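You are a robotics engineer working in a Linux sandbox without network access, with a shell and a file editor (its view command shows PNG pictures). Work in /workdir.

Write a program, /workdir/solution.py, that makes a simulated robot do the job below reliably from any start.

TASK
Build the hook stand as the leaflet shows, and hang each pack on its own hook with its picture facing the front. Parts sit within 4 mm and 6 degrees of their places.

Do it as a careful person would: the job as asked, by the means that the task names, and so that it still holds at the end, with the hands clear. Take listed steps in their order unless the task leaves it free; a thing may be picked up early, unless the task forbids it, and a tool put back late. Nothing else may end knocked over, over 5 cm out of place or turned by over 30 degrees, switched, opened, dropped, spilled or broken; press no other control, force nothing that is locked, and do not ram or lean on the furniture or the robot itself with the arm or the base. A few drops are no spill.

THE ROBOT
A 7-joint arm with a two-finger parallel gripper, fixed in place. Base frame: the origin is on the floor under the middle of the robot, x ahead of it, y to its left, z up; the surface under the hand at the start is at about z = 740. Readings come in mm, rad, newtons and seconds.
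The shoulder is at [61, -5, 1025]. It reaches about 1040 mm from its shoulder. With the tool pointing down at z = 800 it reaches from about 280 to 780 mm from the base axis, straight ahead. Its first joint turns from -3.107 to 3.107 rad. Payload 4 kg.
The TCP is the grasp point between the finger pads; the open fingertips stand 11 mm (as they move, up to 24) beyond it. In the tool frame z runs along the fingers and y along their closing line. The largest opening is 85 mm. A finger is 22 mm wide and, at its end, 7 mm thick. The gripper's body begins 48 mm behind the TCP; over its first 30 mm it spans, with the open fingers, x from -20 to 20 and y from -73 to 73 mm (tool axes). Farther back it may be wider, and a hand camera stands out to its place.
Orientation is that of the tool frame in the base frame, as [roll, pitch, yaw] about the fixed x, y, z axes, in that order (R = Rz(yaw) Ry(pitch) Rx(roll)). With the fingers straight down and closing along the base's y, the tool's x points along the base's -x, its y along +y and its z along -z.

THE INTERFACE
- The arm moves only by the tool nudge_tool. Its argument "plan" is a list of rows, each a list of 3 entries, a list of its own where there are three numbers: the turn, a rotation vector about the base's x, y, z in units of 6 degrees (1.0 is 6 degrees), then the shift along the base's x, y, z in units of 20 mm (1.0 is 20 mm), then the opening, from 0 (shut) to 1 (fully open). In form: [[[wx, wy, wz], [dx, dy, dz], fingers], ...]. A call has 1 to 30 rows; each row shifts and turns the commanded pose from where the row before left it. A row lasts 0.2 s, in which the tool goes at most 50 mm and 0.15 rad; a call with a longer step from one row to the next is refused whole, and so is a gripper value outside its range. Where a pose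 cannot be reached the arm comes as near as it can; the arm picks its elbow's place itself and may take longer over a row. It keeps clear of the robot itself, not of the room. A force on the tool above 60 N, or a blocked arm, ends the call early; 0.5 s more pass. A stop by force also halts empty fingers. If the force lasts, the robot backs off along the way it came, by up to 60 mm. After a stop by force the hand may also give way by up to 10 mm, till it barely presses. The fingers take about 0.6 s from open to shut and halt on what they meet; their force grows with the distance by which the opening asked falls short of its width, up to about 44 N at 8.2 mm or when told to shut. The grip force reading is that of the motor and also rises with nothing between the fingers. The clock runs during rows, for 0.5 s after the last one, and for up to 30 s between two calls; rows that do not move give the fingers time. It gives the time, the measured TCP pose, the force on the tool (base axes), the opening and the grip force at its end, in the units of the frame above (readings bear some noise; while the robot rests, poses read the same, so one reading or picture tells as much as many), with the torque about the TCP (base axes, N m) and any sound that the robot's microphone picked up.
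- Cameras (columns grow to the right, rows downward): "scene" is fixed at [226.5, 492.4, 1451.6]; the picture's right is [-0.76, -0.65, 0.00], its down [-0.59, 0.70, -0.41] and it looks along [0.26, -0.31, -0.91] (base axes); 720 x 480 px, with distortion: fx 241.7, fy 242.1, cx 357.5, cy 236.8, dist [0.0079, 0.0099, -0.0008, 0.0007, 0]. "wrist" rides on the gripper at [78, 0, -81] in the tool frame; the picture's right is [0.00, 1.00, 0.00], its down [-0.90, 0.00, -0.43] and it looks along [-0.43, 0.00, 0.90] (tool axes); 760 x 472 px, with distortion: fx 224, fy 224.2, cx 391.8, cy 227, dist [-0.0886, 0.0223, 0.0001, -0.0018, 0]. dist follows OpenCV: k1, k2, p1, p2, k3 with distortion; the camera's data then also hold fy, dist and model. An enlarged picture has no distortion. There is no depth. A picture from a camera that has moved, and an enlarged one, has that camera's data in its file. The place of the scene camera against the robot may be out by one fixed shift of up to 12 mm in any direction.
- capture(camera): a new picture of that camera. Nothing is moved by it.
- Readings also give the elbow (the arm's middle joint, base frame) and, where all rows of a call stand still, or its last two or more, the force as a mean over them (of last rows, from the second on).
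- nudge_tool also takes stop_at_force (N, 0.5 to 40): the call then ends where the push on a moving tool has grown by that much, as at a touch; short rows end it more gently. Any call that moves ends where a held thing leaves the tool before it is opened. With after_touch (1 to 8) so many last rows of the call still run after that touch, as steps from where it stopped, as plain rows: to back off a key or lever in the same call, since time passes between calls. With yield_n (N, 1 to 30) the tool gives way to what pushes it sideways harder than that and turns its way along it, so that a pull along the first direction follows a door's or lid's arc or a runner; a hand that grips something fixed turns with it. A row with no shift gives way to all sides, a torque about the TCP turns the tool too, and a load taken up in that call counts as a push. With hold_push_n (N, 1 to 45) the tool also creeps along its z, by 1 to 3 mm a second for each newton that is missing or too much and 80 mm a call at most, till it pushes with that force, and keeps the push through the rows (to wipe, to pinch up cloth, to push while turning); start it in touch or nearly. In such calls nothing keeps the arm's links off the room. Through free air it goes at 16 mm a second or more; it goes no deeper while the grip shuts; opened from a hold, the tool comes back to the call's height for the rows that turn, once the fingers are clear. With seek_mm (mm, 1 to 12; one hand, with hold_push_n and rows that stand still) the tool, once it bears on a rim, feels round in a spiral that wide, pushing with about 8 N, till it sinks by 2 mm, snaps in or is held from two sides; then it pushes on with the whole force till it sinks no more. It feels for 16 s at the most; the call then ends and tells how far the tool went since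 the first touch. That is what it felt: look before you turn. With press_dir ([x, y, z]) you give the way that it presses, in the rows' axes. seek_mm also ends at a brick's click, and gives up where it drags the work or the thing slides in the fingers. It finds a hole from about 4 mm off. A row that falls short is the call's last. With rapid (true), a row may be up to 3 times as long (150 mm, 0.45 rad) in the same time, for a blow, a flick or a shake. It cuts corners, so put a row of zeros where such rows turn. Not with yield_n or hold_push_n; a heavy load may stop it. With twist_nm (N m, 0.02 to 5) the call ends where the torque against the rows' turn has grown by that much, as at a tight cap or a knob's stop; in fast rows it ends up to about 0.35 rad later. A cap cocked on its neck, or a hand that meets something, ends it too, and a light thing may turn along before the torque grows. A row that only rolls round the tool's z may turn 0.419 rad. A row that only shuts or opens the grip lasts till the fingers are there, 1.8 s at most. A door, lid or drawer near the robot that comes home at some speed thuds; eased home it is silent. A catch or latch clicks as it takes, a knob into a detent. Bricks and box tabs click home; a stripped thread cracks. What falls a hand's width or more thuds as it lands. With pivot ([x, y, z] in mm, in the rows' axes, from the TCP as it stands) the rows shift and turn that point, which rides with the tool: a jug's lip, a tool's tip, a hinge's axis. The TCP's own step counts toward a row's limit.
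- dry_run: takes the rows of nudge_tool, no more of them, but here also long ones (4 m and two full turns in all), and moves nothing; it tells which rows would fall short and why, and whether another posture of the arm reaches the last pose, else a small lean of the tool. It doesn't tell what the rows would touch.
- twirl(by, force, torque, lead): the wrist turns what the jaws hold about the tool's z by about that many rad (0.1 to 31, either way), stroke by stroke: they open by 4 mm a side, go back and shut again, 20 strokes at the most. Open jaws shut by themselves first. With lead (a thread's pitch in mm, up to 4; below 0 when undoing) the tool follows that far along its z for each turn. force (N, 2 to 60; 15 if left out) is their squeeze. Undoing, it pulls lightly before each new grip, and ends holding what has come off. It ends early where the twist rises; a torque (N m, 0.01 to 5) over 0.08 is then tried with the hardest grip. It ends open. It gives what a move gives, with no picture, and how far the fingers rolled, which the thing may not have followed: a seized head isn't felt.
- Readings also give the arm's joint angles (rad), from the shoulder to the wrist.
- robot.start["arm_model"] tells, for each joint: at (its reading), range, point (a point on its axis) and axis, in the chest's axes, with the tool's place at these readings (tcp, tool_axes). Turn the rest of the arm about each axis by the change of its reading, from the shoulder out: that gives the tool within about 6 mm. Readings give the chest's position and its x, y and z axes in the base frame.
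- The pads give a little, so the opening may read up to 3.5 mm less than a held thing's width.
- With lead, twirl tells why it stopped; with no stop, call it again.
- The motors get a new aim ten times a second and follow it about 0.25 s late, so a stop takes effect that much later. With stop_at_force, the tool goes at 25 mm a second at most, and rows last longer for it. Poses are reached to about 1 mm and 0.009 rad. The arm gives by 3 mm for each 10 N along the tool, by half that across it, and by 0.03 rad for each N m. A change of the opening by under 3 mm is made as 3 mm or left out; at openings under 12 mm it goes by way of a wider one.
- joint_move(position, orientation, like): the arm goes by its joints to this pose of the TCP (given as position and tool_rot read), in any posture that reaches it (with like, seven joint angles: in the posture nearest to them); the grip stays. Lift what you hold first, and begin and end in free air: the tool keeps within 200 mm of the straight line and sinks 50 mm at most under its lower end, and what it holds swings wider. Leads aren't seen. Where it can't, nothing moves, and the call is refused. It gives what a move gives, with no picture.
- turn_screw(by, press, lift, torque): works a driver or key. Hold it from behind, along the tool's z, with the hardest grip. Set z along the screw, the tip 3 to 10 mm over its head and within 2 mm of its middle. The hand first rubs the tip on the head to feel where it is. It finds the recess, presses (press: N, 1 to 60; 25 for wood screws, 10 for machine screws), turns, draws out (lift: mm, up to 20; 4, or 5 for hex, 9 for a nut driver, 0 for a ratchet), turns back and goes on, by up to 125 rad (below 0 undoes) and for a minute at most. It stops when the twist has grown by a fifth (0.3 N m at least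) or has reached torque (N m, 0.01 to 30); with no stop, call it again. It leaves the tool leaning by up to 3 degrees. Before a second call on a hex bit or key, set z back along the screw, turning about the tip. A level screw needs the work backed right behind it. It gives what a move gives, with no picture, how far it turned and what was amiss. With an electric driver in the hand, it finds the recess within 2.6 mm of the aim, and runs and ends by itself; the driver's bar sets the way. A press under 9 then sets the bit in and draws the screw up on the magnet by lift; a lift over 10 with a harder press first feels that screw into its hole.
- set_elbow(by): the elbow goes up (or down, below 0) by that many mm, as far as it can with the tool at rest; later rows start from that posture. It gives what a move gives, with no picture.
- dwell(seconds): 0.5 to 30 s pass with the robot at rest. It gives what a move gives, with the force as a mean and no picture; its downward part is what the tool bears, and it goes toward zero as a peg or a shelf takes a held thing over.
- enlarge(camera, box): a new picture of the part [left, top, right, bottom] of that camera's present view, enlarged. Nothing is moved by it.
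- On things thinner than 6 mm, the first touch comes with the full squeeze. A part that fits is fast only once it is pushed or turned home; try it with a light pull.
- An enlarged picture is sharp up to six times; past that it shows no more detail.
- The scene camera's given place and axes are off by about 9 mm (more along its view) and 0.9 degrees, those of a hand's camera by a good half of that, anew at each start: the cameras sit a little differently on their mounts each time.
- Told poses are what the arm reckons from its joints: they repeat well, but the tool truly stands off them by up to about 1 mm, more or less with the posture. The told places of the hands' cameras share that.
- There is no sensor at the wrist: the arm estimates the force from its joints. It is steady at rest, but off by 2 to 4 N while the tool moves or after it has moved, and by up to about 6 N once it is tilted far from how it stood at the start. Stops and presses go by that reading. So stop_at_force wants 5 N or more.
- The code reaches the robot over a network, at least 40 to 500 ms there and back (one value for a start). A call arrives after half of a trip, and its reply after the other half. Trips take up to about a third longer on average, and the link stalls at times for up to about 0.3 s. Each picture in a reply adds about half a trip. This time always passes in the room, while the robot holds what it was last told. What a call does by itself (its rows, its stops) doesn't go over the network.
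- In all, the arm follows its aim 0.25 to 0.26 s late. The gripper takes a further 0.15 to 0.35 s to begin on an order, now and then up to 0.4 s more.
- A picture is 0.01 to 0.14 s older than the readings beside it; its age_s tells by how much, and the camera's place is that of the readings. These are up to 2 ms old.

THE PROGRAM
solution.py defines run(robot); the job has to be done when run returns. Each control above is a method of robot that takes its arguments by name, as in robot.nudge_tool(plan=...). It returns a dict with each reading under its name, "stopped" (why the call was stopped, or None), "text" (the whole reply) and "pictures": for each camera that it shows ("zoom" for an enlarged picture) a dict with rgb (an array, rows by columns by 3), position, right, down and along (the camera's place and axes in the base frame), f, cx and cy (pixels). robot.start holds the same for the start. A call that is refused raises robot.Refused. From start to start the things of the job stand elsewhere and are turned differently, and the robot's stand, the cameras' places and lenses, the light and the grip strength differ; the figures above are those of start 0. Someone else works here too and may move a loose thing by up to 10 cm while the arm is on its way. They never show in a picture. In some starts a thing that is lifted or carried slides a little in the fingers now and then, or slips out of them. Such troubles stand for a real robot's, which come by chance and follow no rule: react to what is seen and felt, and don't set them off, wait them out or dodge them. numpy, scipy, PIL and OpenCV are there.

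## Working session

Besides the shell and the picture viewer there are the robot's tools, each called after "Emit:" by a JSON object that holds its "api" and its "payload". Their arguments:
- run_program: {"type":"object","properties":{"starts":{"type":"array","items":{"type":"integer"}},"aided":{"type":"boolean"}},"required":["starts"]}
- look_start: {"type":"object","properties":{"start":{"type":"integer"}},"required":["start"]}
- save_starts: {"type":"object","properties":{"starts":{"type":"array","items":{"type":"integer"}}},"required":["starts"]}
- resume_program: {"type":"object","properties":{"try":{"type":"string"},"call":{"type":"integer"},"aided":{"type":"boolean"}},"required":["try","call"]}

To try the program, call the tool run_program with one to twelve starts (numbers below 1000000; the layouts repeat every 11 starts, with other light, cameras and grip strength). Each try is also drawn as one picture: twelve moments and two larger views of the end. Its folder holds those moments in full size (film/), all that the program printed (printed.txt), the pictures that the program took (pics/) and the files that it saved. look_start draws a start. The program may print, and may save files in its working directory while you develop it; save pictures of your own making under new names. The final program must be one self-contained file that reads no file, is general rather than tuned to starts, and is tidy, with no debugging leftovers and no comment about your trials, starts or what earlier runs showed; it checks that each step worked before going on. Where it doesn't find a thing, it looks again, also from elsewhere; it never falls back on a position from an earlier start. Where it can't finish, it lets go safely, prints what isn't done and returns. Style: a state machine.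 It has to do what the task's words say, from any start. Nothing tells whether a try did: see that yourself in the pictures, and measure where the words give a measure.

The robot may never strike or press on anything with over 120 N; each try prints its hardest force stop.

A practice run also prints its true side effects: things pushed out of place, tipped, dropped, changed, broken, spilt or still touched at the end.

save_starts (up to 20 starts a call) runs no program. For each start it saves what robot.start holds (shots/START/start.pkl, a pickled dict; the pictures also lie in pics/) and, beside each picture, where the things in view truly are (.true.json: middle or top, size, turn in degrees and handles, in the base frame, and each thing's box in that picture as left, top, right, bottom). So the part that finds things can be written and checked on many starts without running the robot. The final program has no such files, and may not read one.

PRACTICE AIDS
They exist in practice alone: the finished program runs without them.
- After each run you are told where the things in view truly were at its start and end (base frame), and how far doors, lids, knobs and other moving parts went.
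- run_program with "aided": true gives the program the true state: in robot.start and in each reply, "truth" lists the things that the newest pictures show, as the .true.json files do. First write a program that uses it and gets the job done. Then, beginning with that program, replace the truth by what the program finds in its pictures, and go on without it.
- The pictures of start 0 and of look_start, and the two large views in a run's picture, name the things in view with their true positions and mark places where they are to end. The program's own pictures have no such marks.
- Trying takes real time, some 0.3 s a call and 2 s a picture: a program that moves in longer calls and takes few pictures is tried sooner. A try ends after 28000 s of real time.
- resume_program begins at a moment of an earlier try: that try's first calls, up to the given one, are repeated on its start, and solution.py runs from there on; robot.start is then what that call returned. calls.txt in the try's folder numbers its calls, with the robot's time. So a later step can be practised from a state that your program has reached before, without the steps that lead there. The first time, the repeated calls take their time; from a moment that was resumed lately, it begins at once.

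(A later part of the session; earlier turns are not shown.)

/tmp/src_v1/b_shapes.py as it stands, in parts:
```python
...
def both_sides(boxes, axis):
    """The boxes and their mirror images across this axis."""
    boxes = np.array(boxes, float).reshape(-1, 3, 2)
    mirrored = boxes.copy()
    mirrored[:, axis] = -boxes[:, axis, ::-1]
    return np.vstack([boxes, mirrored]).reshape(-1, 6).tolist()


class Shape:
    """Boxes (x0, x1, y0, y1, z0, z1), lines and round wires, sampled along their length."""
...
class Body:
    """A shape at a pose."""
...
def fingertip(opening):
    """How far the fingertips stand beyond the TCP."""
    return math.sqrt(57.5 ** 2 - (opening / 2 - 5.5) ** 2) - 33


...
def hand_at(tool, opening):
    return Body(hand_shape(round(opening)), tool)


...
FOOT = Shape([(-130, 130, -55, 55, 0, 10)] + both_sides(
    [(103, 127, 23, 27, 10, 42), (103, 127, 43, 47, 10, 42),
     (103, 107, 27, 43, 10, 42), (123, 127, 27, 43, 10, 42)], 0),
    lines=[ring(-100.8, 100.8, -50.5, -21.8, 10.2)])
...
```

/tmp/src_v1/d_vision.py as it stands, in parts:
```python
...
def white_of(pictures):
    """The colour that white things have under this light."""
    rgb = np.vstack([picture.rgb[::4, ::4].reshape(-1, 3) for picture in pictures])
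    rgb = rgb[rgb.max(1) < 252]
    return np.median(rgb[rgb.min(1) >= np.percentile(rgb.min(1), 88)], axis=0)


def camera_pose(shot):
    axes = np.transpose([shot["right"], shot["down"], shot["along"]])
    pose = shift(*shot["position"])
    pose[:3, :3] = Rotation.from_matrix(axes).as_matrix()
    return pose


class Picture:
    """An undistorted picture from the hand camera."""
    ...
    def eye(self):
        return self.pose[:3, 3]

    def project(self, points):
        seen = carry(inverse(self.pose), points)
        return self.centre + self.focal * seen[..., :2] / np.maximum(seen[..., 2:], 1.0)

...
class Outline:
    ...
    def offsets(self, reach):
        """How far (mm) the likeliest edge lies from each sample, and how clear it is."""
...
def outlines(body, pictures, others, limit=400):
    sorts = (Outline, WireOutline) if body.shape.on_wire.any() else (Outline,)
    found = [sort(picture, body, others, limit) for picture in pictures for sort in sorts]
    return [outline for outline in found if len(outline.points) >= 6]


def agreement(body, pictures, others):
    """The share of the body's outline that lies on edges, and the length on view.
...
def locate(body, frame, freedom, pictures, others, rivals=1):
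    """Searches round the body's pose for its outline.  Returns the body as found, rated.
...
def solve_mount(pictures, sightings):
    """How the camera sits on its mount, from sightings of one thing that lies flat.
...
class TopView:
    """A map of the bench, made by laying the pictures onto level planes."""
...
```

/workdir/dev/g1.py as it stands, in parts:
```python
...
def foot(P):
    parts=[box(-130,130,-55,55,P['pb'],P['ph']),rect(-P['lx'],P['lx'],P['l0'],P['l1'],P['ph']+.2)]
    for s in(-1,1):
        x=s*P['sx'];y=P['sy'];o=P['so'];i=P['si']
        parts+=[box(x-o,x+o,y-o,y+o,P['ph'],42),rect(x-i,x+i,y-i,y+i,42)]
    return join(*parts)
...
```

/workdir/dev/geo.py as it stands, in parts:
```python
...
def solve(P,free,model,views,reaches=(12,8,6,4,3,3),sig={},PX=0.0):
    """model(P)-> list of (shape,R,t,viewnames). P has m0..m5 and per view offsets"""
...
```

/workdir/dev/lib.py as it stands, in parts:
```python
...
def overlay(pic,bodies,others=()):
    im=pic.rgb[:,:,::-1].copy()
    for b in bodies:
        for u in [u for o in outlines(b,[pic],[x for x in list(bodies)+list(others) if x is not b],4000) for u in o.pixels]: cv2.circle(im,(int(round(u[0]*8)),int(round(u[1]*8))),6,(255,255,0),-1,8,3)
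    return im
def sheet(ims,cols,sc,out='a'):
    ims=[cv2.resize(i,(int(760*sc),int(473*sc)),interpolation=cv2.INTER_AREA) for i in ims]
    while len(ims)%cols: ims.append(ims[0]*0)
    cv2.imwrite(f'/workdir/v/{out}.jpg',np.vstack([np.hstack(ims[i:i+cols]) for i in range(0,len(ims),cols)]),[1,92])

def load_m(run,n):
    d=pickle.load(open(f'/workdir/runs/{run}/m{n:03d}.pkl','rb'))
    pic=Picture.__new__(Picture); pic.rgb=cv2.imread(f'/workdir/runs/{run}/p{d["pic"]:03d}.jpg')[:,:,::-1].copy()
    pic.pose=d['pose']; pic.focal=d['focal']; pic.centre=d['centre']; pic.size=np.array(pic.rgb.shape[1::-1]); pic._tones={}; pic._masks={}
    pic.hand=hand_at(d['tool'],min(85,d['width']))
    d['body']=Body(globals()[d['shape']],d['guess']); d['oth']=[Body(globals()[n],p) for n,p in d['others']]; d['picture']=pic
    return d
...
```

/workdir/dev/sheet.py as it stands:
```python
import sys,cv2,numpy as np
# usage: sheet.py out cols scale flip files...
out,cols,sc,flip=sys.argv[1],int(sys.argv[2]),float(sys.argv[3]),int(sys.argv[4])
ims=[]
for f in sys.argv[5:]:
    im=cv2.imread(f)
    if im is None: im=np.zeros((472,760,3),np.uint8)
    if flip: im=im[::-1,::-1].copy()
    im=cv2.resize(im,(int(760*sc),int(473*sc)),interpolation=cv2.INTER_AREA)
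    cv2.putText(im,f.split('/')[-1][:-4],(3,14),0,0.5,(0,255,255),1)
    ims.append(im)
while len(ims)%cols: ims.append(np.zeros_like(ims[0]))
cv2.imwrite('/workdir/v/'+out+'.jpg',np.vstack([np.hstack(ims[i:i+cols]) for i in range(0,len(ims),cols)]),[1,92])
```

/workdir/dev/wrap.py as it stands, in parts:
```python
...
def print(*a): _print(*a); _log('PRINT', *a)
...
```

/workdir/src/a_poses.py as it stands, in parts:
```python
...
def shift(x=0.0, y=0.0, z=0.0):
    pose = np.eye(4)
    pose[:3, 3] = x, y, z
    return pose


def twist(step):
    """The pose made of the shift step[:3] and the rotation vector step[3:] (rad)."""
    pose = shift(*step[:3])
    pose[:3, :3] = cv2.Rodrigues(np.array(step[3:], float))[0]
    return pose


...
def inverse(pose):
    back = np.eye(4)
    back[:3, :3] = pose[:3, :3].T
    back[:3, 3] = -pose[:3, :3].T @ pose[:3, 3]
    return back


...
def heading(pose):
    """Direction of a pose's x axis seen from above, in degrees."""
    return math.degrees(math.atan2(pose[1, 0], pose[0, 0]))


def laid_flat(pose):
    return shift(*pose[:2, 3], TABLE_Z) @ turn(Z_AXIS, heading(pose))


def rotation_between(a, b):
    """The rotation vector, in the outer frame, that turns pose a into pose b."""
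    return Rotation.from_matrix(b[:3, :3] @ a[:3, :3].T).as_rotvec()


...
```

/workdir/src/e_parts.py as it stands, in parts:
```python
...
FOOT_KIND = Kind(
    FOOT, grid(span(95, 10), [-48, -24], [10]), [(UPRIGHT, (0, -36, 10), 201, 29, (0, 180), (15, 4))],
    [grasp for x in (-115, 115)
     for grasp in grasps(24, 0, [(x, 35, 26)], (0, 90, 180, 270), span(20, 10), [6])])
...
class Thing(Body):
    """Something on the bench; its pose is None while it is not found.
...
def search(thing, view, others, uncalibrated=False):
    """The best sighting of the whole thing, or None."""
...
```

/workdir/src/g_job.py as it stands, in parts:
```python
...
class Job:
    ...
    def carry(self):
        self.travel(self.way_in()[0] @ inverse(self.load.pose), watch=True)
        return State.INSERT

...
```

```bash
cd /workdir; for s in 11 21; do echo == $s; grep -v '^   #' runs/017_start$s/log.txt | cut -c1-190 | head -70; done
```

```text
== 11
FIND_FOOT 
CALIBRATE 
  mount [-6.8 -3.3  3.9] [-0.4  0.3 -0.3]
SURVEY 
   TRUE [('stand foo', [270, 477, 761], -41, 0), ('square po', [457, 374, 823], -27, 0), ('square po', [435, 331, 823], -27, 0), ('crossbar', [169, 376, 752], -66, 0), ('loop hook', [399, 29
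   [('foot', [269.0, 477.0, 761.0], -41), ('hook block', [406.0, 274.0, 763.0], -117), ('crossbar', [169.0, 375.0, 753.0], 114), ('blue pack', [57.0, 543.0, 792.0], 146), ('green pack', [194
  cpu 10.7
 w1 foot r0.85 v887 f412 d[-1.9  0.4  0. ] [ 0.   0.  -0.1] at[268.1 478.5 761. ]
 w2 hook block r0.80 v427 f412 d[ 0.2 -2.   0. ] [ 0. -0.  0.] at[403.9 274.6 762.5]
 m3 post 1 r0.92 v168 f930 d[-0.7 -2.6  0.9] [ 0.4 -0.1 -0.3] at[432.9 332.6 823.9]
      err[-2.1  1.6  0.9] tilt 0.4/0 yaw -117/-27
GRIP post 1
 m4 post 1 r0.55 v225 f627 d[ 2.4 -0.4 -0.3] [-0.4 -1.   0.1] at[431.6 331.1 823.5]
      err[-2.4 -0.9  0.5] tilt 1.2/1 yaw -117/-27
 w5 hook block r0.83 v639 f412 d[-0.2 -1.6 -0. ] [0. 0. 0.] at[404.4 274.6 762.5]
 m6 hook 3 r0.88 v292 f1180 d[ 0.2 -1.4 -0.2] [ 0.  -0.1 -0.2] at[345.4 188.3 771.7]
      err[-1.6  0.3  0.7] tilt 0.1/1 yaw -117/-117
GRIP hook 3
 m7 hook 3 r0.84 v240 f868 d[ 1.7 -2.3 -0.6] [ 0.   0.1 -0. ] at[342.7 188.5 770.5]
      err[-2.3 -0.5 -0.5] tilt 0.1/0 yaw -117/-118
 w8 foot r0.80 v1184 f412 d[-0.3 -0.4 -0. ] [-0. -0. -0.] at[268.8 476.9 761. ]
 w9 crossbar r0.91 v715 f412 d[0.7 2.1 0. ] [-0. -0.  0.] at[166.7 375.1 752.6]
 m10 crossbar r0.93 v832 f276 d[0.7 2.8 0. ] [-0. -0. -0.] at[166.  374.9 752.6]
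      err[-3.  -1.1  0.6] tilt 0.0/0 yaw 114/-66
GRIP crossbar
 m11 crossbar r0.48 v562 f216 d[0.4 0.9 0. ] [-0.   0.3  1.3] at[165.1 375.  752.4]
      err[-1.9 -0.  -0.6] tilt 0.3/0 yaw 115/-66
 w12 hook block r0.87 v793 f412 d[-0.3 -2.4 -0. ] [ 0.  -0.  -0.4] at[403.7 275.1 762.5]
 m13 hook 2 r0.78 v254 f1196 d[-0.5 -3.1 -0.3] [ 0.6 -0.8 -0.4] at[370.6 241.1 771.3]
      err[-1.4  1.1  1.3] tilt 1.0/2 yaw -118/-118
GRIP hook 2
 m14 hook 2 r0.82 v240 f877 d[ 2.2 -2.4 -0.5] [-0.   0.2 -0.1] at[367.3 240.7 769.7]
      err[-2.7 -0.3 -1.3] tilt 0.8/0 yaw -118/-118
 w15 foot r0.91 v749 f412 d[ 0.9 -1.1  0. ] [ 0. -0.  0.] at[269.2 475.5 761. ]
 w16 green pack r0.85 v268 f412 d[-0.3  1.7  0. ] [-0.  -0.  -0.1] at[193.1 654.  792. ]
 w17 purple pack r0.88 v342 f412 d[ 0.1  2.2 -0. ] [-0.  -0.   0.1] at[ 66.5 604.3 792. ]
 m18 green pack r0.91 v291 f883 d[-0.7  1.6  0. ] [-0. -0.  0.] at[193.5 653.7 792. ]
      err[-0.5 -1.3 -0. ] tilt 0.0/0 yaw 130/-50
GRIP green pack
 m19 green pack r0.85 v368 f539 d[-1.4 -1.8  0.4] [-0.7 -0.4 -0.1] at[195.1 653.7 791.9]
      err[ 0.1 -1.3 -0.1] tilt 0.8/0 yaw 130/-50
 w20 foot r0.75 v825 f412 d[-1.7 -0.1  0. ] [ 0.   0.  -0.3] at[267.9 478.  761. ]
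 m21 post 2 r0.95 v169 f939 d[-0.2 -2.7  0.7] [ 0.4 -0.2 -1.2] at[454.5 374.8 823.7]
      err[-1.5  0.8  0.7] tilt 0.4/0 yaw -118/-28
GRIP post 2
 m22 post 2 r0.71 v148 f627 d[-0.3 -1.4 -0.5] [ 0.7  0.5 -0.1] at[453.  376.  823.2]
      err[-2.   1.   0.2] tilt 1.2/1 yaw -119/-29
 w23 foot r0.90 v479 f412 d[ 1.7 -0.7 -0. ] [ 0.   0.  -0.2] at[270.1 475.3 761. ]
 w24 blue pack r0.87 v269 f412 d[-0.2  1.7 -0. ] [-0.  -0.  -1.2] at[ 56.7 541.2 792. ]
 m25 blue pack r0.92 v290 f875 d[-0.1  1.7 -0. ] [-0.  -0.  -1.3] at[ 56.5 541.3 792. ]
      err[-0.5 -1.7 -0. ] tilt 0.0/0 yaw 145/-35
GRIP blue pack
 m26 blue pack r0.88 v344 f539 d[-1.  -0.3 -0.6] [ 0.4 -0.2 -0.2] at[ 58.3 541.2 791.2]
      err[ 0.3 -0.8 -0.8] tilt 0.4/0 yaw 145/-35
 w27 hook block r0.87 v959 f412 d[ 0.7 -2.7 -0. ] [-0.   0.  -1.2] at[403.  274.4 762.5]
 m28 hook 1 r0.77 v274 f1193 d[ 1.5 -2.  -0.2] [-1.  -0.3 -0.6] at[396.9 291.  772.3]
      err[-0.1 -1.   2.3] tilt 1.1/2 yaw -118/-118
GRIP hook 1
 w29 foot r0.82 v476 f412 d[ 1.9 -1.2  0. ] [ 0.  -0.  -0.1] at[269.9 474.9 761. ]
 w30 purple pack r0.86 v268 f412 d[-0.5  2.1 -0. ] [-0.  -0.  -0.5] at[ 66.9 603.9 792. ]
 m31 purple pack r0.90 v291 f883 d[-0.7  2.  -0. ] [-0.  -0.  -0.5] at[ 67.1 603.8 792. ]
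      err[-0.9 -1.2 -0. ] tilt 0.0/0 yaw 129/-51
GRIP purple pack
 m32 purple pack r0.87 v354 f539 d[-1.3  0.3  0.1] [ 0.3 -0.2 -0. ] at[ 68.3 602.7 791.5]
      err[-0.7 -1.3 -0.5] tilt 0.4/0 yaw 129/-51
== 21
FIND_FOOT 
CALIBRATE 
  mount [-0.9  2.3 -9.4] [ 0.   0.4 -0.8]
SURVEY 
   TRUE [('stand foo', [324, 491, 761], -42, 0), ('square po', [550, 316, 823], -44, 0), ('square po', [517, 282, 823], -44, 0), ('crossbar', [205, 389, 752], 151, 0), ('loop hook', [471, 25
   [('foot', [325.0, 491.0, 761.0], -40), ('hook block', [480.0, 238.0, 762.0], -132), ('crossbar', [210.0, 391.0, 753.0], 153), ('blue pack', [138.0, 570.0, 792.0], 170), ('green pack', [20
  cpu 32.0
 w1 hook block r0.75 v413 f412 d[ 9.8 -1.2 -0. ] [0.  0.  0.1] at[472.6 232.  762.5]
 w2 hook block r0.69 v767 f412 d[ 7.9 -4.8 -0. ] [ 0. -0.  0.] at[471.3 235.8 762.5]
 w3 foot r0.80 v1233 f412 d[-3.8  2.  -0. ] [-0.   0.   0.1] at[323.6 495.3 761. ]
 w4 crossbar r0.84 v714 f412 d[ 1.8  3.2 -0. ] [-0.  0.  0.] at[207.1 389.3 752.6]
 m5 crossbar r0.72 v828 f296 d[ 4.8  2.8 -0. ] [-0.  0.  0.] at[204.6 391.  752.6]
      err[-0.4  2.   0.6] tilt 0.0/0 yaw 153/151
GRIP crossbar
 m6 crossbar r0.90 v361 f226 d[-2.  -1.3  1.5] [0.  0.5 1.1] at[206.9 391.8 754.3]
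      err[0.9 0.8 1.3] tilt 0.4/0 yaw 154/153
 w7 hook block r0.72 v853 f412 d[ 7.6 -3.6 -0. ] [-0.  -0.   0.1] at[472.4 235.2 762.5]
 w8 blue pack r0.83 v351 f412 d[-4.  -5.3  0. ] [-0.  -0.   1.2] at[142.5 574.  792. ]
 m9 post 2 r0.92 v179 f1003 d[ 6.2 -0.4  3.2] [0.5 1.5 0.7] at[551.  317.  826.2]
      err[1.  1.  3.2] tilt 1.6/0 yaw -132/-44
GRIP post 2
 m10 post 2 r0.82 v144 f721 d[ 2.5 -1.1 -0.5] [-0.  -1.1 -0. ] at[549.2 316.8 825.8]
      err[-0.8 -0.2  2.8] tilt 0.7/0 yaw -131/-40
 w11 foot r0.68 v776 f412 d[-0.4  2.7 -0. ] [-0. -0. -0.] at[326.7 493.7 761. ]
 w12 blue pack r0.83 v288 f412 d[-0.8 -7.5  0. ] [-0.  -0.   1.4] at[139.8 576.7 792. ]
 w13 hook block r0.90 v556 f412 d[ 8.1 -2.2 -0. ] [0.  0.  0.1] at[473.1 234.  762.5]
 w14 purple pack r0.82 v267 f412 d[ 3.5 -1.4 -0. ] [ 0. -0.  0.] at[ 68.7 568.7 792. ]
 m15 purple pack r0.62 v285 f950 d[ 3.6 -2.3 -0. ] [ 0.  -0.   0.6] at[ 69.5 569.2 792. ]
      err[ 2.5 -0.8 -0. ] tilt 0.0/0 yaw 113/112
```

```bash
cd /workdir; python3 dev/sheet.py a 2 1.0 0 runs/017_start11/m004.jpg runs/017_start11/m011.jpg runs/017_start21/m005.jpg runs/017_start21/m015.jpg; grep -v '^   #' runs/017_start21/log.txt | sed -n 4,7p | cut -c1-900; ls runs/017_start21 runs/017_start21/pics | head -80; cat runs/017_start21/printed.txt
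```

```text
SURVEY 
   TRUE [('stand foo', [324, 491, 761], -42, 0), ('square po', [550, 316, 823], -44, 0), ('square po', [517, 282, 823], -44, 0), ('crossbar', [205, 389, 752], 151, 0), ('loop hook', [471, 253, 771], -134, 1), ('bag clip ', [141, 578, 792], -10, 0), ('loop hook', [431, 211, 771], -134, 1), ('jar label', [210, 637, 792], 71, 0), ('loop hook', [391, 169, 771], -134, 1), ('drying sa', [67, 570, 792], 112, 0)]
   [('foot', [325.0, 491.0, 761.0], -40), ('hook block', [480.0, 238.0, 762.0], -132), ('crossbar', [210.0, 391.0, 753.0], 153), ('blue pack', [138.0, 570.0, 792.0], 170), ('green pack', [208.0, 637.0, 792.0], 73), ('purple pack', [69.0, 565.0, 792.0], 113), ('leaflet', [417.0, 648.0, 872.0], -37)]
  cpu 32.0
runs/017_start21:
calls.txt
drop2.pkl
drop5.pkl
film
film.png
log.txt
m001.pkl
m002.pkl
m003.pkl
m004.pkl
m005.jpg
m005.pkl
m006.jpg
m006.pkl
m007.pkl
m008.pkl
m009.jpg
m009.pkl
m010.jpg
m010.pkl
m011.pkl
m012.pkl
m013.pkl
m014.pkl
m015.jpg
m015.pkl
p001.jpg
p002.jpg
p003.jpg
p005.jpg
p006.jpg
p007.jpg
p008.jpg
p009.jpg
p010.jpg
p011.jpg
p013.jpg
p014.jpg
p015.jpg
pics
printed.txt
solution.py
survey23.pkl

runs/017_start21/pics:
000_scene.json
000_scene.png
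000_wrist.json
000_wrist.png
005_zoom.json
005_zoom.png
008_zoom.json
008_zoom.png
010_zoom.json
010_zoom.png
013_zoom.json
013_zoom.png
016_zoom.json
016_zoom.png
018_zoom.json
018_zoom.png
021_zoom.json
021_zoom.png
025_zoom.json
025_zoom.png
027_zoom.json
027_zoom.png
030_zoom.json
030_zoom.png
033_zoom.json
033_zoom.png
035_zoom.json
035_zoom.png
038_zoom.json
038_zoom.png
040_zoom.json
040_zoom.png
043_zoom.json
043_zoom.png
trouble post 1 the hook block is not where it was
trouble hook 3 the hook block is not where it was
crossbar from [275. 469. 954.] to ([247.0, 480.0, 758.0], 90, [740.0, 776.0])
trouble hook 2 the hook block is not where it was
trouble green pack the blue pack is not where it was
post 2 from [ 260.  592. 1010.] to ([282.0, 467.0, 758.0], 90, [751.0, 766.0])
trouble blue pack the blue pack is not where it was
trouble hook 1 the hook block is not where it was
trouble purple pack the purple pack is not where it was
```

View /workdir/v/a.jpg

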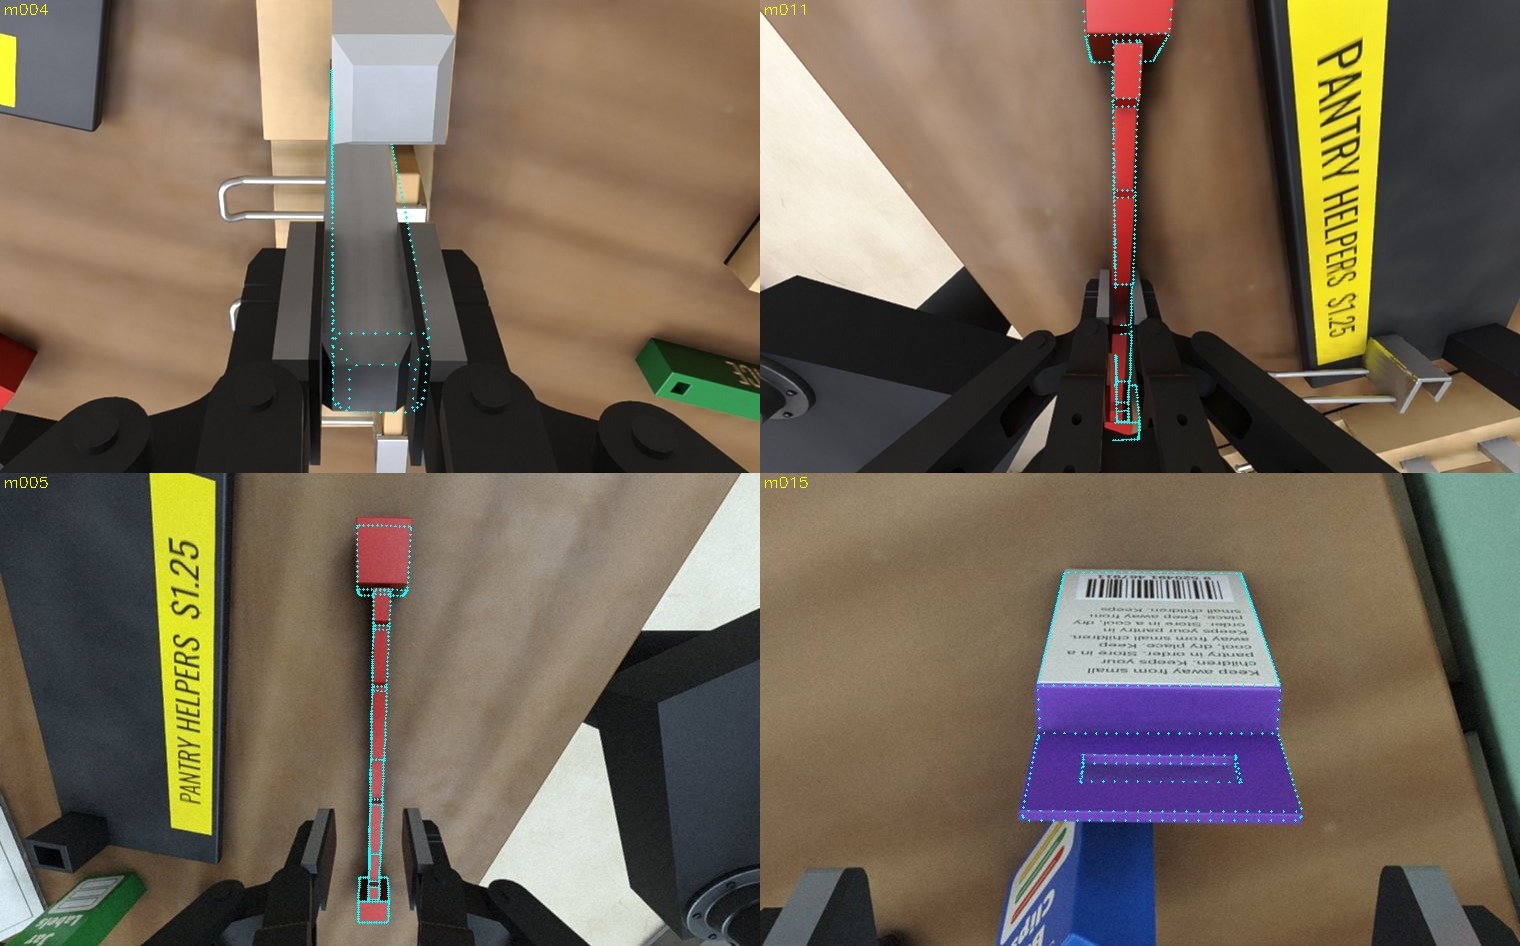

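```bash
cd /workdir; cat runs/017_start21/pics/008_zoom.json; echo; cat runs/017_start21/pics/000_wrist.json; echo; head -30 runs/017_start21/calls.txt; grep '^   #' runs/017_start21/log.txt | head -14; ls runs/017_start11/pics | head -30; cat dev/t1.py | head -30
```

```text
{"position": [328.4, 514.2, 1242.1], "right": [0.8853, -0.465, -0.0024], "down": [-0.4195, -0.8009, 0.4273], "along": [-0.2005, -0.3773, -0.9041], "f": 728.5, "cx": 373.8, "cy": 573.6, "age_s": 0.112}
{"position": [326.6, 129.6, 1159.8], "right": [-0.0001, 1.0, 0.001], "down": [0.902, -0.0004, 0.4318], "along": [0.4318, 0.0009, -0.902], "f": 224.0, "cx": 391.8, "cy": 227.0, "fy": 224.2, "dist": [-0.0886, 0.0223, 0.0001, -0.0018, 0], "model": "radial", "age_s": 0.125}
1 1.4 s nudge_tool
2 9.8 s joint_move
3 11.2 s nudge_tool
4 11.5 s enlarge
5 17.7 s nudge_tool
6 18.0 s enlarge
7 22.1 s nudge_tool
8 22.4 s enlarge
9 25.1 s nudge_tool
10 25.3 s enlarge
11 30.5 s nudge_tool
12 30.7 s enlarge
13 34.8 s nudge_tool
14 35.1 s enlarge
15 37.6 s nudge_tool
16 37.9 s enlarge
17 45.0 s nudge_tool
18 47.0 s nudge_tool
19 47.2 s enlarge
20 49.7 s nudge_tool
21 50.0 s enlarge
22 52.7 s nudge_tool
23 52.9 s enlarge
24 86.6 s nudge_tool
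25 86.9 s enlarge
26 89.4 s nudge_tool
27 89.7 s enlarge
28 92.4 s nudge_tool
29 92.6 s enlarge
30 96.2 s nudge_tool
   #1 t1 nudge n4 gNone p[ 402.9  130.1 1130.5] F[ 0.4 -0.5 -0.8] w85.2 f0.1 dq0.98 e16 
   #2 t10 joint n0 gNone p[ 471.4  156.6 1269.8] F[-1.2 -1.9 -0.1] w85.2 f0.0 dq0.02 e12 
   #3 t11 nudge n3 gNone p[ 471.4  155.2 1270.2] F[-1.2  0.2  0.1] w85.2 f0.0 dq0.02 e12 
   #5 t18 nudge n15 gNone p[ 292.   447.5 1160. ] F[-0.3 -1.   0.6] w85.2 f0.1 dq0.27 e19 
   #7 t22 nudge n15 gNone p[ 270.   405.4 1045.3] F[ 0.8 -0.9  0.9] w85.2 f0.0 dq0.62 e88 
   #9 t25 nudge n8 gNone p[ 246.7  359.3 1044.9] F[-1.1 -0.6  0. ] w85.2 f0.0 dq0.74 e51 
   #11 t30 nudge n20 gNone p[ 291.9  448.5 1045.4] F[-1.3 -1.3  0.2] w85.2 f0.0 dq0.33 e62 
   #13 t35 nudge n15 gNone p[ 269.2  405.9 1045.3] F[-0.3 -0.6  1.2] w85.2 f0.2 dq0.05 e89 
   #15 t38 nudge n7 gNone p[ 246.2  358.6 1044.5] F[ 0.3 -0.1  0.9] w85.2 f0.0 dq0.03 e51 
   #17 t45 nudge n30 gNone p[ 101.5  445.9 1245.6] F[ 1.8 -0.7  0.1] w85.2 f0.1 dq0.26 e27 
   #18 t47 nudge n6 gNone p[  77.5  439.2 1269.7] F[ 0.5  0.2 -1.3] w85.2 f0.1 dq0.43 e11 
   #20 t50 nudge n8 gNone p[ 268.7  387.  1269.9] F[-1.2 -0.6  0.3] w85.2 f0.1 dq0.27 e11 
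   #22 t53 nudge n9 gNone p[ 426.5  242.8 1270.3] F[-1.3  1.9  1.4] w85.2 f0.0 dq0.09 e12 
   #24 t87 nudge n14 gNone p[  77.6  439.5 1270.2] F[ 0.3  0.4 -1.1] w85.2 f0.0 dq0.46 e12 
000_scene.json
000_scene.png
000_wrist.json
000_wrist.png
004_zoom.json
004_zoom.png
007_zoom.json
007_zoom.png
009_zoom.json
009_zoom.png
012_zoom.json
012_zoom.png
015_zoom.json
015_zoom.png
017_zoom.json
017_zoom.png
020_zoom.json
020_zoom.png
024_zoom.json
024_zoom.png
026_zoom.json
026_zoom.png
029_zoom.json
029_zoom.png
032_zoom.json
032_zoom.png
034_zoom.json
034_zoom.png
037_zoom.json
037_zoom.png
from base import *
import json
out=[]
for i in range(31):
    s=pickle.load(open(f'../shots/{i}/start.pkl','rb'))
    t={}
    for c in ['scene','wrist']:
        for th in json.load(open(f'../shots/{i}/pics/000_{c}.true.json'))['things']: t[th['name']]=th
    f=t['stand foot']
    print(i,f['centre'][:2],f['yaw'],t['crossbar']['centre'][:2],t.get('leaflet',{}).get('centre'),t.get('leaflet',{}).get('yaw'),s['position'],s['pictures']['scene']['position'])
    c=np.array(f['centre']); u=np.array([1,-1,0])/2**.5; v=np.array([1,1,0])/2**.5
    c=c+v*130; c[2]=740; up=v*0.47+np.array([0,0,0.88])
    a,b=np.meshgrid(np.arange(-300,300,2.2),np.arange(300,-60,-2.2))
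    X=c+a[...,None]*u+b[...,None]*up
    p=s['pictures']['scene']; uv=project(p,X.reshape(-1,3)).reshape(a.shape+(2,)).astype(np.float32)
    im=cv2.remap(p['rgb'][:,:,::-1].copy(),uv[...,0],uv[...,1],cv2.INTER_CUBIC); cv2.putText(im,str(i),(3,14),0,0.5,(0,0,255),2); out.append(im)
out=out[:30]
cv2.imwrite('../v/a.jpg',np.vstack([np.hstack(out[i:i+5]) for i in range(0,30,5)]))
```

```bash
cd /workdir; cat > dev/c1.py <<'EOF'
exec(open('/workdir/dev/lib.py').read())
import json,re,ast,os
def told_place(run):
    w=json.load(open(f'/workdir/runs/{run}/pics/000_wrist.json'))
    cam=camera_pose(w)
    # nominal
    P=shift(78,0,-81); P[:3,:3]=Rotation.from_matrix(np.transpose([[0,1,0],[-0.902,0,-0.4318],[-0.4318,0,0.902]])).as_matrix()
    return P
def cal_pics(run,mount=np.eye(4)):
    fs=sorted(glob.glob(f'/workdir/runs/{run}/pics/*_zoom.json'))
    out=[]; tp=told_place(run)
    for f in fs[:12]:
        s=json.load(open(f)); s['rgb']=cv2.imread(f[:-4]+'png')[:,:,::-1].copy()
        tool=camera_pose(s)@inverse(tp)
        out.append(Picture(s,hand_at(tool,85),mount))
    wide=out[0].focal
    k=[i for i,p in enumerate(out) if abs(p.focal-wide)>0.5][0]
    return out[k-1],out[k:k+6]
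def true_foot(run):
    for l in open(f'/workdir/runs/{run}/log.txt'):
        if 'TRUE' in l:
            T=ast.literal_eval(l.split('TRUE')[1].strip())
            for t in T:
                if t[0].startswith('stand'): return t
if __name__=='__main__':
  for run in sys.argv[1:]:
    w,P=cal_pics(run); foot=Thing('foot',FOOT_KIND,'yellow')
    f=search(foot,TopView([w],white_of([w])),[],uncalibrated=True); foot.pose=laid_flat(f.pose)
    seen=[];pics=[];ims=[]
    print(run,true_foot(run))
    for p in P:
        g=locate(foot,shift(*foot.middle),(28,28,18,1.5,1.5,3),[p],[]); ims.append(overlay(p,[g]))
        print('  ',round(g.rating,2),g.middle,np.degrees(rotation_between(laid_flat(g.pose),g.pose)),round(heading(g.pose),2),p.focal)
        if g.rating>0.7: seen.append(g);pics.append(p)
    c,pose,mis=solve_mount(pics,seen)
    print('  mount',c[:3,3],np.degrees(rotation_between(np.eye(4),c)),'foot',pose[:3,3],heading(pose),'misfit',mis)
    sheet(ims,3,0.66,run)
EOF
python3 dev/c1.py 017_start21 017_start11 017_start15 017_start16
```

```text
017_start21 ('stand foo', [324, 491, 761], -42, 0)
   0.72 [324.87 488.96 750.31] [-0.52  0.74  0.  ] -41.19 728.5
   0.9 [326.38 491.99 753.48] [-0.47  0.06 -0.  ] -41.24 459.1
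   0.77 [329.02 495.14 754.28] [-1.29  1.16  0.  ] -41.05 550.1
   0.7 [324.76 488.21 748.55] [-1.08  0.94 -0.  ] -41.15 588.8
   0.92 [325.1  493.66 753.73] [0.03 0.06 0.  ] -41.05 461.6
   0.82 [327.53 496.64 752.99] [-0.33  1.09  0.01] -40.59 511.7
  mount [-0.93  2.34 -9.42] [ 0.02  0.38 -0.77] foot [325.26 491.37 740.  ] -40.20235815732917 misfit 2.726531775549063
017_start11 ('stand foo', [270, 477, 761], -41, 0)
   0.94 [274.69 476.64 766.46] [ 0.28 -0.28  0.  ] -41.09 682.2
   0.91 [269.57 481.78 765.92] [-0.68  0.4  -0.  ] -41.2 454.2
   0.77 [266.57 480.09 765.21] [-0.63  1.36  0.01] -40.72 563.3
   0.94 [274.43 476.1  766.01] [ 0.18 -0.16  0.  ] -41.08 555.7
   0.87 [268.33 470.38 765.04] [ 0.03 -0.27  0.  ] -41.14 458.9
   0.82 [266.66 472.73 761.21] [-0.4   1.07  0.  ] -40.81 517.5
  mount [-6.82 -3.27  3.86] [-0.41  0.33 -0.3 ] foot [269.27 476.97 740.  ] -40.68506153175209 misfit 1.9895475745466733
017_start15 ('stand foo', [376, 526, 761], -137, 0)
   0.93 [374.65 526.48 757.14] [-0.22  0.18  0.  ] -137.06 490.4
   0.88 [374.93 526.81 754.35] [ 0.12 -0.48 -0.  ] -136.9 667.2
   0.89 [376.66 528.17 755.61] [-0.39  0.07  0.  ] -137.21 531.0
   0.93 [375.38 526.69 756.32] [-0.19  0.36 -0.  ] -137.05 391.3
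   0.85 [375.78 527.02 754.89] [ 0.22 -0.55 -0.  ] -137.27 633.7
   0.8 [378.59 531.45 752.32] [0.27 0.19 0.  ] -136.94 752.3
  mount [-0.42  2.68 -5.14] [0.01 0.12 0.02] foot [375.2  526.22 740.  ] -137.02881793235088 misfit 2.6872521412088304
017_start16 ('stand foo', [337, 555, 761], -58, 0)
   0.92 [335.08 560.3  764.7 ] [ 0.47 -0.06 -0.  ] -58.15 540.5
   0.91 [332.94 552.91 761.57] [-0.69  1.04 -0.  ] -58.12 457.2
   0.76 [336.52 550.64 758.98] [-0.23  1.56  0.01] -57.42 650.2
   0.91 [334.51 558.92 764.14] [ 0.4   0.03 -0.  ] -58.15 455.5
   0.91 [340.75 556.1  764.63] [-0.49 -0.8   0.  ] -58.3 463.8
   0.86 [342.26 554.76 760.45] [-0.19 -0.01 -0.  ] -58.18 528.7
  mount [ 2.61 -4.26  1.13] [-0.89  0.12  0.2 ] foot [337.2  554.82 740.  ] -58.24477775966781 misfit 1.251653016229426
```

View /workdir/v/017_start21.jpg

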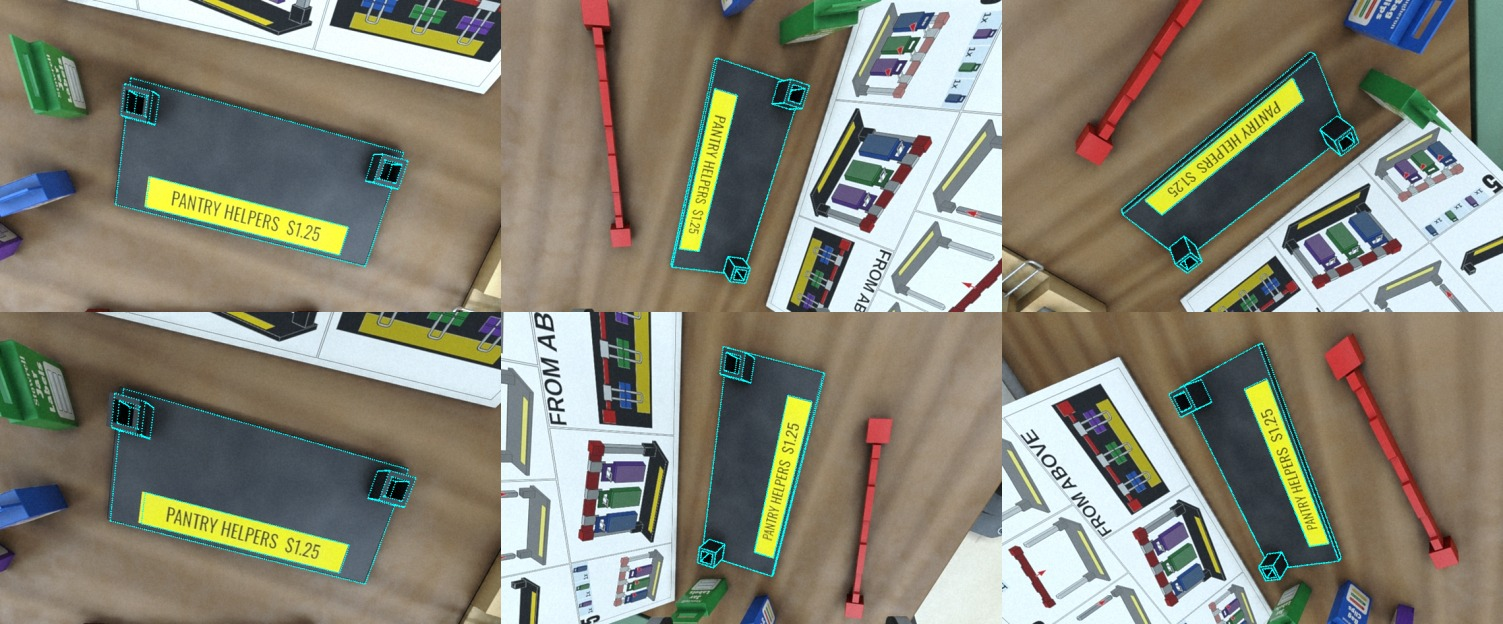

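```bash
cd /workdir; python3 - <<'EOF'
import json,glob
S={}
for i in range(31):
    for c in ['scene','wrist']:
        for th in json.load(open(f'shots/{i}/pics/000_{c}.true.json'))['things']:
            if any(k in th['name'] for k in ('foot','cross','post','hook','pack')): S.setdefault(th['name'],set()).add(tuple(th['size']))
    w=json.load(open(f'shots/{i}/pics/000_wrist.json'))
    if i in (0,11,15,16,21,10,22): print(i,{k:w[k] for k in ('f','fy','cx','cy','dist')})
for k,v in S.items(): print(k,v)
EOF
cat > dev/c2.py <<'EOF'
exec(open('/workdir/dev/c1.py').read().split("if __name__")[0])
def bundle(P,footpose,mount,extra,verbose=True,noise=(0.5,0.001)):
    base=[(p.pose.copy(),p.focal,p.centre.copy()) for p in P]
    n=len(P); x=np.zeros(9+6+6*n); x[:3]=mount[:3,3]; x[3:6]=rotation_between(np.eye(4),mount)
    def apply(x):
        for i,(p,(pose,f,c)) in enumerate(zip(P,base)):
            e=x[15+6*i:21+6*i]
            p.pose=pose@twist(x[:6])@twist(e); p.focal=f*(1+x[9]); p.centre=c+x[10:12]*f/224
        return Body(FOOT,footpose@twist([x[6],x[7],x[12],x[13],x[14],x[8]]))
    sig=np.array([20,20,20,.05,.05,.05,20,20,.1,*extra]+([noise[0]]*3+[noise[1]]*3)*n)
    for reach in (4,3,2,1.5,1,0.7,0.7,0.5):
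        b=apply(x); obs=[]
        for p in P:
            o=outlines(b,[p],[],600)[0]; off,cl=o.offsets(reach)
            obs.append((p,carry(inverse(b.pose),o.points),o.pixels+(off/o.grain)[:,None]*o.normals,o.normals,o.grain,cl*o.weights))
        def res(x):
            b=apply(x)
            return np.concatenate([((p.project(carry(b.pose,pt))-px)*nm).sum(1)*g for p,pt,px,nm,g,w in obs])
        w=np.concatenate([o[5] for o in obs])/20/0.35**2
        r0=res(x); J=np.array([(res(x+1e-3*s*e)-r0)/(1e-3*s) for s,e in zip(sig,np.eye(len(x)))]).T
        d=np.zeros(len(x))
        for k in (3,2,1,1):
            ww=w/(1+((r0+J@d)/(k*max(reach/3,.5)))**2)**2
            d=-np.linalg.solve((J.T*ww)@J+np.diag(1/sig**2),(J.T*ww)@r0+x/sig**2)
        x=x+d
    b=apply(x)
    print('  m',x[:3],np.degrees(x[3:6]),'foot',b.middle,round(heading(b.pose),2),'f%',round(100*x[9],2),'c',x[10:12],'tilt',np.degrees(x[13:15]),[round(agreement(b,[p],[])[0],2) for p in P])
    if verbose: print(np.hstack([x[15:].reshape(n,6)[:,:3],np.degrees(x[15:].reshape(n,6)[:,3:])]))
    for p,(pose,f,c) in zip(P,base): p.pose,p.focal,p.centre=pose,f,c
    return x
def first(run):
    w,P=cal_pics(run); foot=Thing('foot',FOOT_KIND,'yellow')
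    f=search(foot,TopView([w],white_of([w])),[],uncalibrated=True); foot.pose=laid_flat(f.pose)
    seen=[locate(foot,shift(*foot.middle),(28,28,18,1.5,1.5,3),[p],[]) for p in P]
    c,pose,mis=solve_mount(P,seen)
    print(run,true_foot(run)); print('  m',c[:3,3],np.degrees(rotation_between(np.eye(4),c)),'foot',pose[:3,3],round(heading(pose),2),'misfit',round(mis,2))
    return P,pose,c
if __name__=='__main__':
  for run in sys.argv[1:]:
    P,pose,c=first(run); z=1e-6
    bundle(P,pose,c,[z,z,z,z,z,z],False)
    bundle(P,pose,c,[.05,z,z,z,z,z],False)
    bundle(P,pose,c,[.05,10,10,z,z,z],False)
    bundle(P,pose,c,[.05,10,10,10,.02,.02],False)
EOF
python3 dev/c2.py 017_start21 017_start11 017_start15 017_start16
```

```text
0 {'f': 224.0, 'fy': 224.2, 'cx': 391.8, 'cy': 227.0, 'dist': [-0.0886, 0.0223, 0.0001, -0.0018, 0]}
10 {'f': 224.0, 'fy': 224.2, 'cx': 391.8, 'cy': 227.0, 'dist': [-0.0886, 0.0223, 0.0001, -0.0018, 0]}
11 {'f': 224.0, 'fy': 224.2, 'cx': 391.8, 'cy': 227.0, 'dist': [-0.0886, 0.0223, 0.0001, -0.0018, 0]}
15 {'f': 224.0, 'fy': 224.2, 'cx': 391.8, 'cy': 227.0, 'dist': [-0.0886, 0.0223, 0.0001, -0.0018, 0]}
16 {'f': 224.0, 'fy': 224.2, 'cx': 391.8, 'cy': 227.0, 'dist': [-0.0886, 0.0223, 0.0001, -0.0018, 0]}
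21 {'f': 224.0, 'fy': 224.2, 'cx': 391.8, 'cy': 227.0, 'dist': [-0.0886, 0.0223, 0.0001, -0.0018, 0]}
22 {'f': 224.0, 'fy': 224.2, 'cx': 391.8, 'cy': 227.0, 'dist': [-0.0886, 0.0223, 0.0001, -0.0018, 0]}
stand foot {(260.0, 110.0, 42.0)}
square post {(15.0, 15.0, 150.0)}
crossbar {(254.0, 24.0, 25.0)}
loop hook {(26.0, 76.0, 32.0)}
bag clip pack {(46.0, 22.0, 104.0)}
jar label pack {(46.0, 22.0, 104.0)}
drying sachet pack {(46.0, 22.0, 104.0)}
hook block {(265.0, 65.0, 45.0)}
sign foot {(120.0, 120.0, 32.0)}
017_start21 ('stand foo', [324, 491, 761], -42, 0)
  m [-0.93  2.34 -9.42] [ 0.02  0.38 -0.77] foot [325.26 491.37 740.  ] -40.2 misfit 2.73
  m [ 0.76 -0.89 -8.13] [-0.36  0.15 -0.58] foot [325.1  491.55 761.  ] -40.49 f% -0.0 c [-0.  0.] tilt [-0. -0.] [np.float64(0.91), np.float64(0.82), np.float64(0.75), np.float64(0.92), np.float64(0.92), np.float64(0.79)]
  m [ 0.87 -0.86 -5.88] [-0.36  0.09 -0.44] foot [325.   491.59 761.  ] -40.65 f% -0.54 c [-0.  0.] tilt [-0. -0.] [np.float64(0.91), np.float64(0.88), np.float64(0.74), np.float64(0.92), np.float64(0.92), np.float64(0.79)]
  m [  0.79  -0.12 -10.01] [-0.64  0.03 -0.42] foot [325.04 491.52 761.  ] -40.68 f% 0.27 c [-0.28  1.51] tilt [-0. -0.] [np.float64(0.91), np.float64(0.87), np.float64(0.75), np.float64(0.91), np.float64(0.92), np.float64(0.79)]
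  m [ 0.29  4.19 -4.43] [ 1.14  0.33 -0.52] foot [324.49 490.43 765.65] -40.55 f% -1.19 c [ 0.69 -4.64] tilt [-0.8  -0.22] [np.float64(0.79), np.float64(0.83), np.float64(0.78), np.float64(0.76), np.float64(0.87), np.float64(0.79)]
017_start11 ('stand foo', [270, 477, 761], -41, 0)
  m [-6.82 -3.27  3.86] [-0.41  0.33 -0.3 ] foot [269.27 476.97 740.  ] -40.69 misfit 1.99
  m [-7.63 -3.69  3.78] [-0.48  0.75 -1.25] foot [268.85 477.31 761.  ] -39.62 f% -0.0 c [-0.  0.] tilt [-0. -0.] [np.float64(0.93), np.float64(0.88), np.float64(0.75), np.float64(0.93), np.float64(0.86), np.float64(0.77)]
  m [-7.65 -4.04  6.27] [-0.53  0.77 -1.3 ] foot [268.81 477.3  761.  ] -39.56 f% -0.73 c [-0.  0.] tilt [-0. -0.] [np.float64(0.93), np.float64(0.89), np.float64(0.75), np.float64(0.93), np.float64(0.86), np.float64(0.78)]
  m [-7.5  -3.28  2.48] [-0.83  0.76 -1.35] foot [268.78 477.28 761.  ] -39.51 f% 0.01 c [-0.03  1.58] tilt [-0. -0.] [np.float64(0.93), np.float64(0.9), np.float64(0.74), np.float64(0.93), np.float64(0.86), np.float64(0.8)]
  m [-5.99 -2.12  1.93] [-0.66  0.43 -0.92] foot [268.96 477.01 762.14] -40.06 f% 0.05 c [0.05 1.24] tilt [-0.61 -0.05] [np.float64(0.93), np.float64(0.91), np.float64(0.76), np.float64(0.93), np.float64(0.85), np.float64(0.82)]
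017_start15 ('stand foo', [376, 526, 761], -137, 0)
  m [-0.42  2.68 -5.14] [0.01 0.12 0.02] foot [375.2  526.22 740.  ] -137.03 misfit 2.69
  m [-0.85  1.36 -5.17] [-0.16  0.03  0.47] foot [375.43 526.27 761.  ] -137.5 f% -0.0 c [ 0. -0.] tilt [ 0. -0.] [np.float64(0.92), np.float64(0.92), np.float64(0.89), np.float64(0.92), np.float64(0.85), np.float64(0.79)]
  m [-0.86  1.34 -4.93] [-0.16  0.03  0.46] foot [375.43 526.26 761.  ] -137.5 f% -0.07 c [ 0. -0.] tilt [ 0. -0.] [np.float64(0.92), np.float64(0.93), np.float64(0.89), np.float64(0.92), np.float64(0.85), np.float64(0.79)]
  m [-0.88  1.32 -4.22] [-0.09  0.2   0.4 ] foot [375.39 526.34 761.  ] -137.41 f% -0.19 c [ 0.59 -0.27] tilt [ 0. -0.] [np.float64(0.92), np.float64(0.93), np.float64(0.88), np.float64(0.92), np.float64(0.86), np.float64(0.79)]
  m [-0.53  2.74 -7.53] [-0.08  0.21  0.5 ] foot [375.39 526.07 762.05] -137.53 f% 0.54 c [0.99 0.16] tilt [ 0.13 -0.28] [np.float64(0.94), np.float64(0.92), np.float64(0.88), np.float64(0.94), np.float64(0.84), np.float64(0.75)]
017_start16 ('stand foo', [337, 555, 761], -58, 0)
  m [ 2.61 -4.26  1.13] [-0.89  0.12  0.2 ] foot [337.2  554.82 740.  ] -58.24 misfit 1.25
  m [ 1.53 -5.52  0.82] [-1.05  0.53 -0.63] foot [337.02 555.32 761.  ] -57.3 f% -0.0 c [-0.  0.] tilt [-0. -0.] [np.float64(0.91), np.float64(0.88), np.float64(0.75), np.float64(0.91), np.float64(0.91), np.float64(0.85)]
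  m [ 1.44 -5.87  2.99] [-1.1   0.55 -0.65] foot [336.98 555.33 761.  ] -57.27 f% -0.64 c [-0.  0.] tilt [-0. -0.] [np.float64(0.91), np.float64(0.88), np.float64(0.74), np.float64(0.89), np.float64(0.91), np.float64(0.86)]
  m [ 1.81 -5.37  0.32] [-1.31  0.32 -0.57] foot [337.02 555.27 761.  ] -57.41 f% -0.12 c [-0.63  1.12] tilt [-0. -0.] [np.float64(0.91), np.float64(0.89), np.float64(0.74), np.float64(0.9), np.float64(0.91), np.float64(0.85)]
  m [ 1.81 -3.84 -1.4 ] [-1.15  0.22 -0.36] foot [336.95 555.15 761.74] -57.69 f% 0.36 c [-0.79  1.13] tilt [-0.56 -0.29] [np.float64(0.93), np.float64(0.92), np.float64(0.75), np.float64(0.92), np.float64(0.92), np.float64(0.83)]
```

```bash
cd /workdir; cat > dev/c3.py <<'EOF'
exec(open('/workdir/dev/c1.py').read().split("if __name__")[0])
ims=[]
for run,n in (('017_start11',18),('017_start11',19),('017_start11',3),('017_start21',15)):
    d=load_m(run,n); p=d['picture']; w=d['width']; tip=fingertip(w)
    S=Shape(both_sides([(-11,11,w/2,w/2+7.5,tip-37.5,tip)],1),spacing=1.5)
    b=Body(S,d['tool']); p.hand=Body(S,shift(z=9999))
    ims.append(overlay(p,[b])); print(w,tip,p.focal)
sheet(ims,2,1.0)
EOF
python3 dev/c3.py
```

```text
68.5 16.79646071760522 883.4
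45.5 21.851504081474374 538.9
36.3 23.091242631983114 929.6
68.4 16.825294780864063 949.8
```

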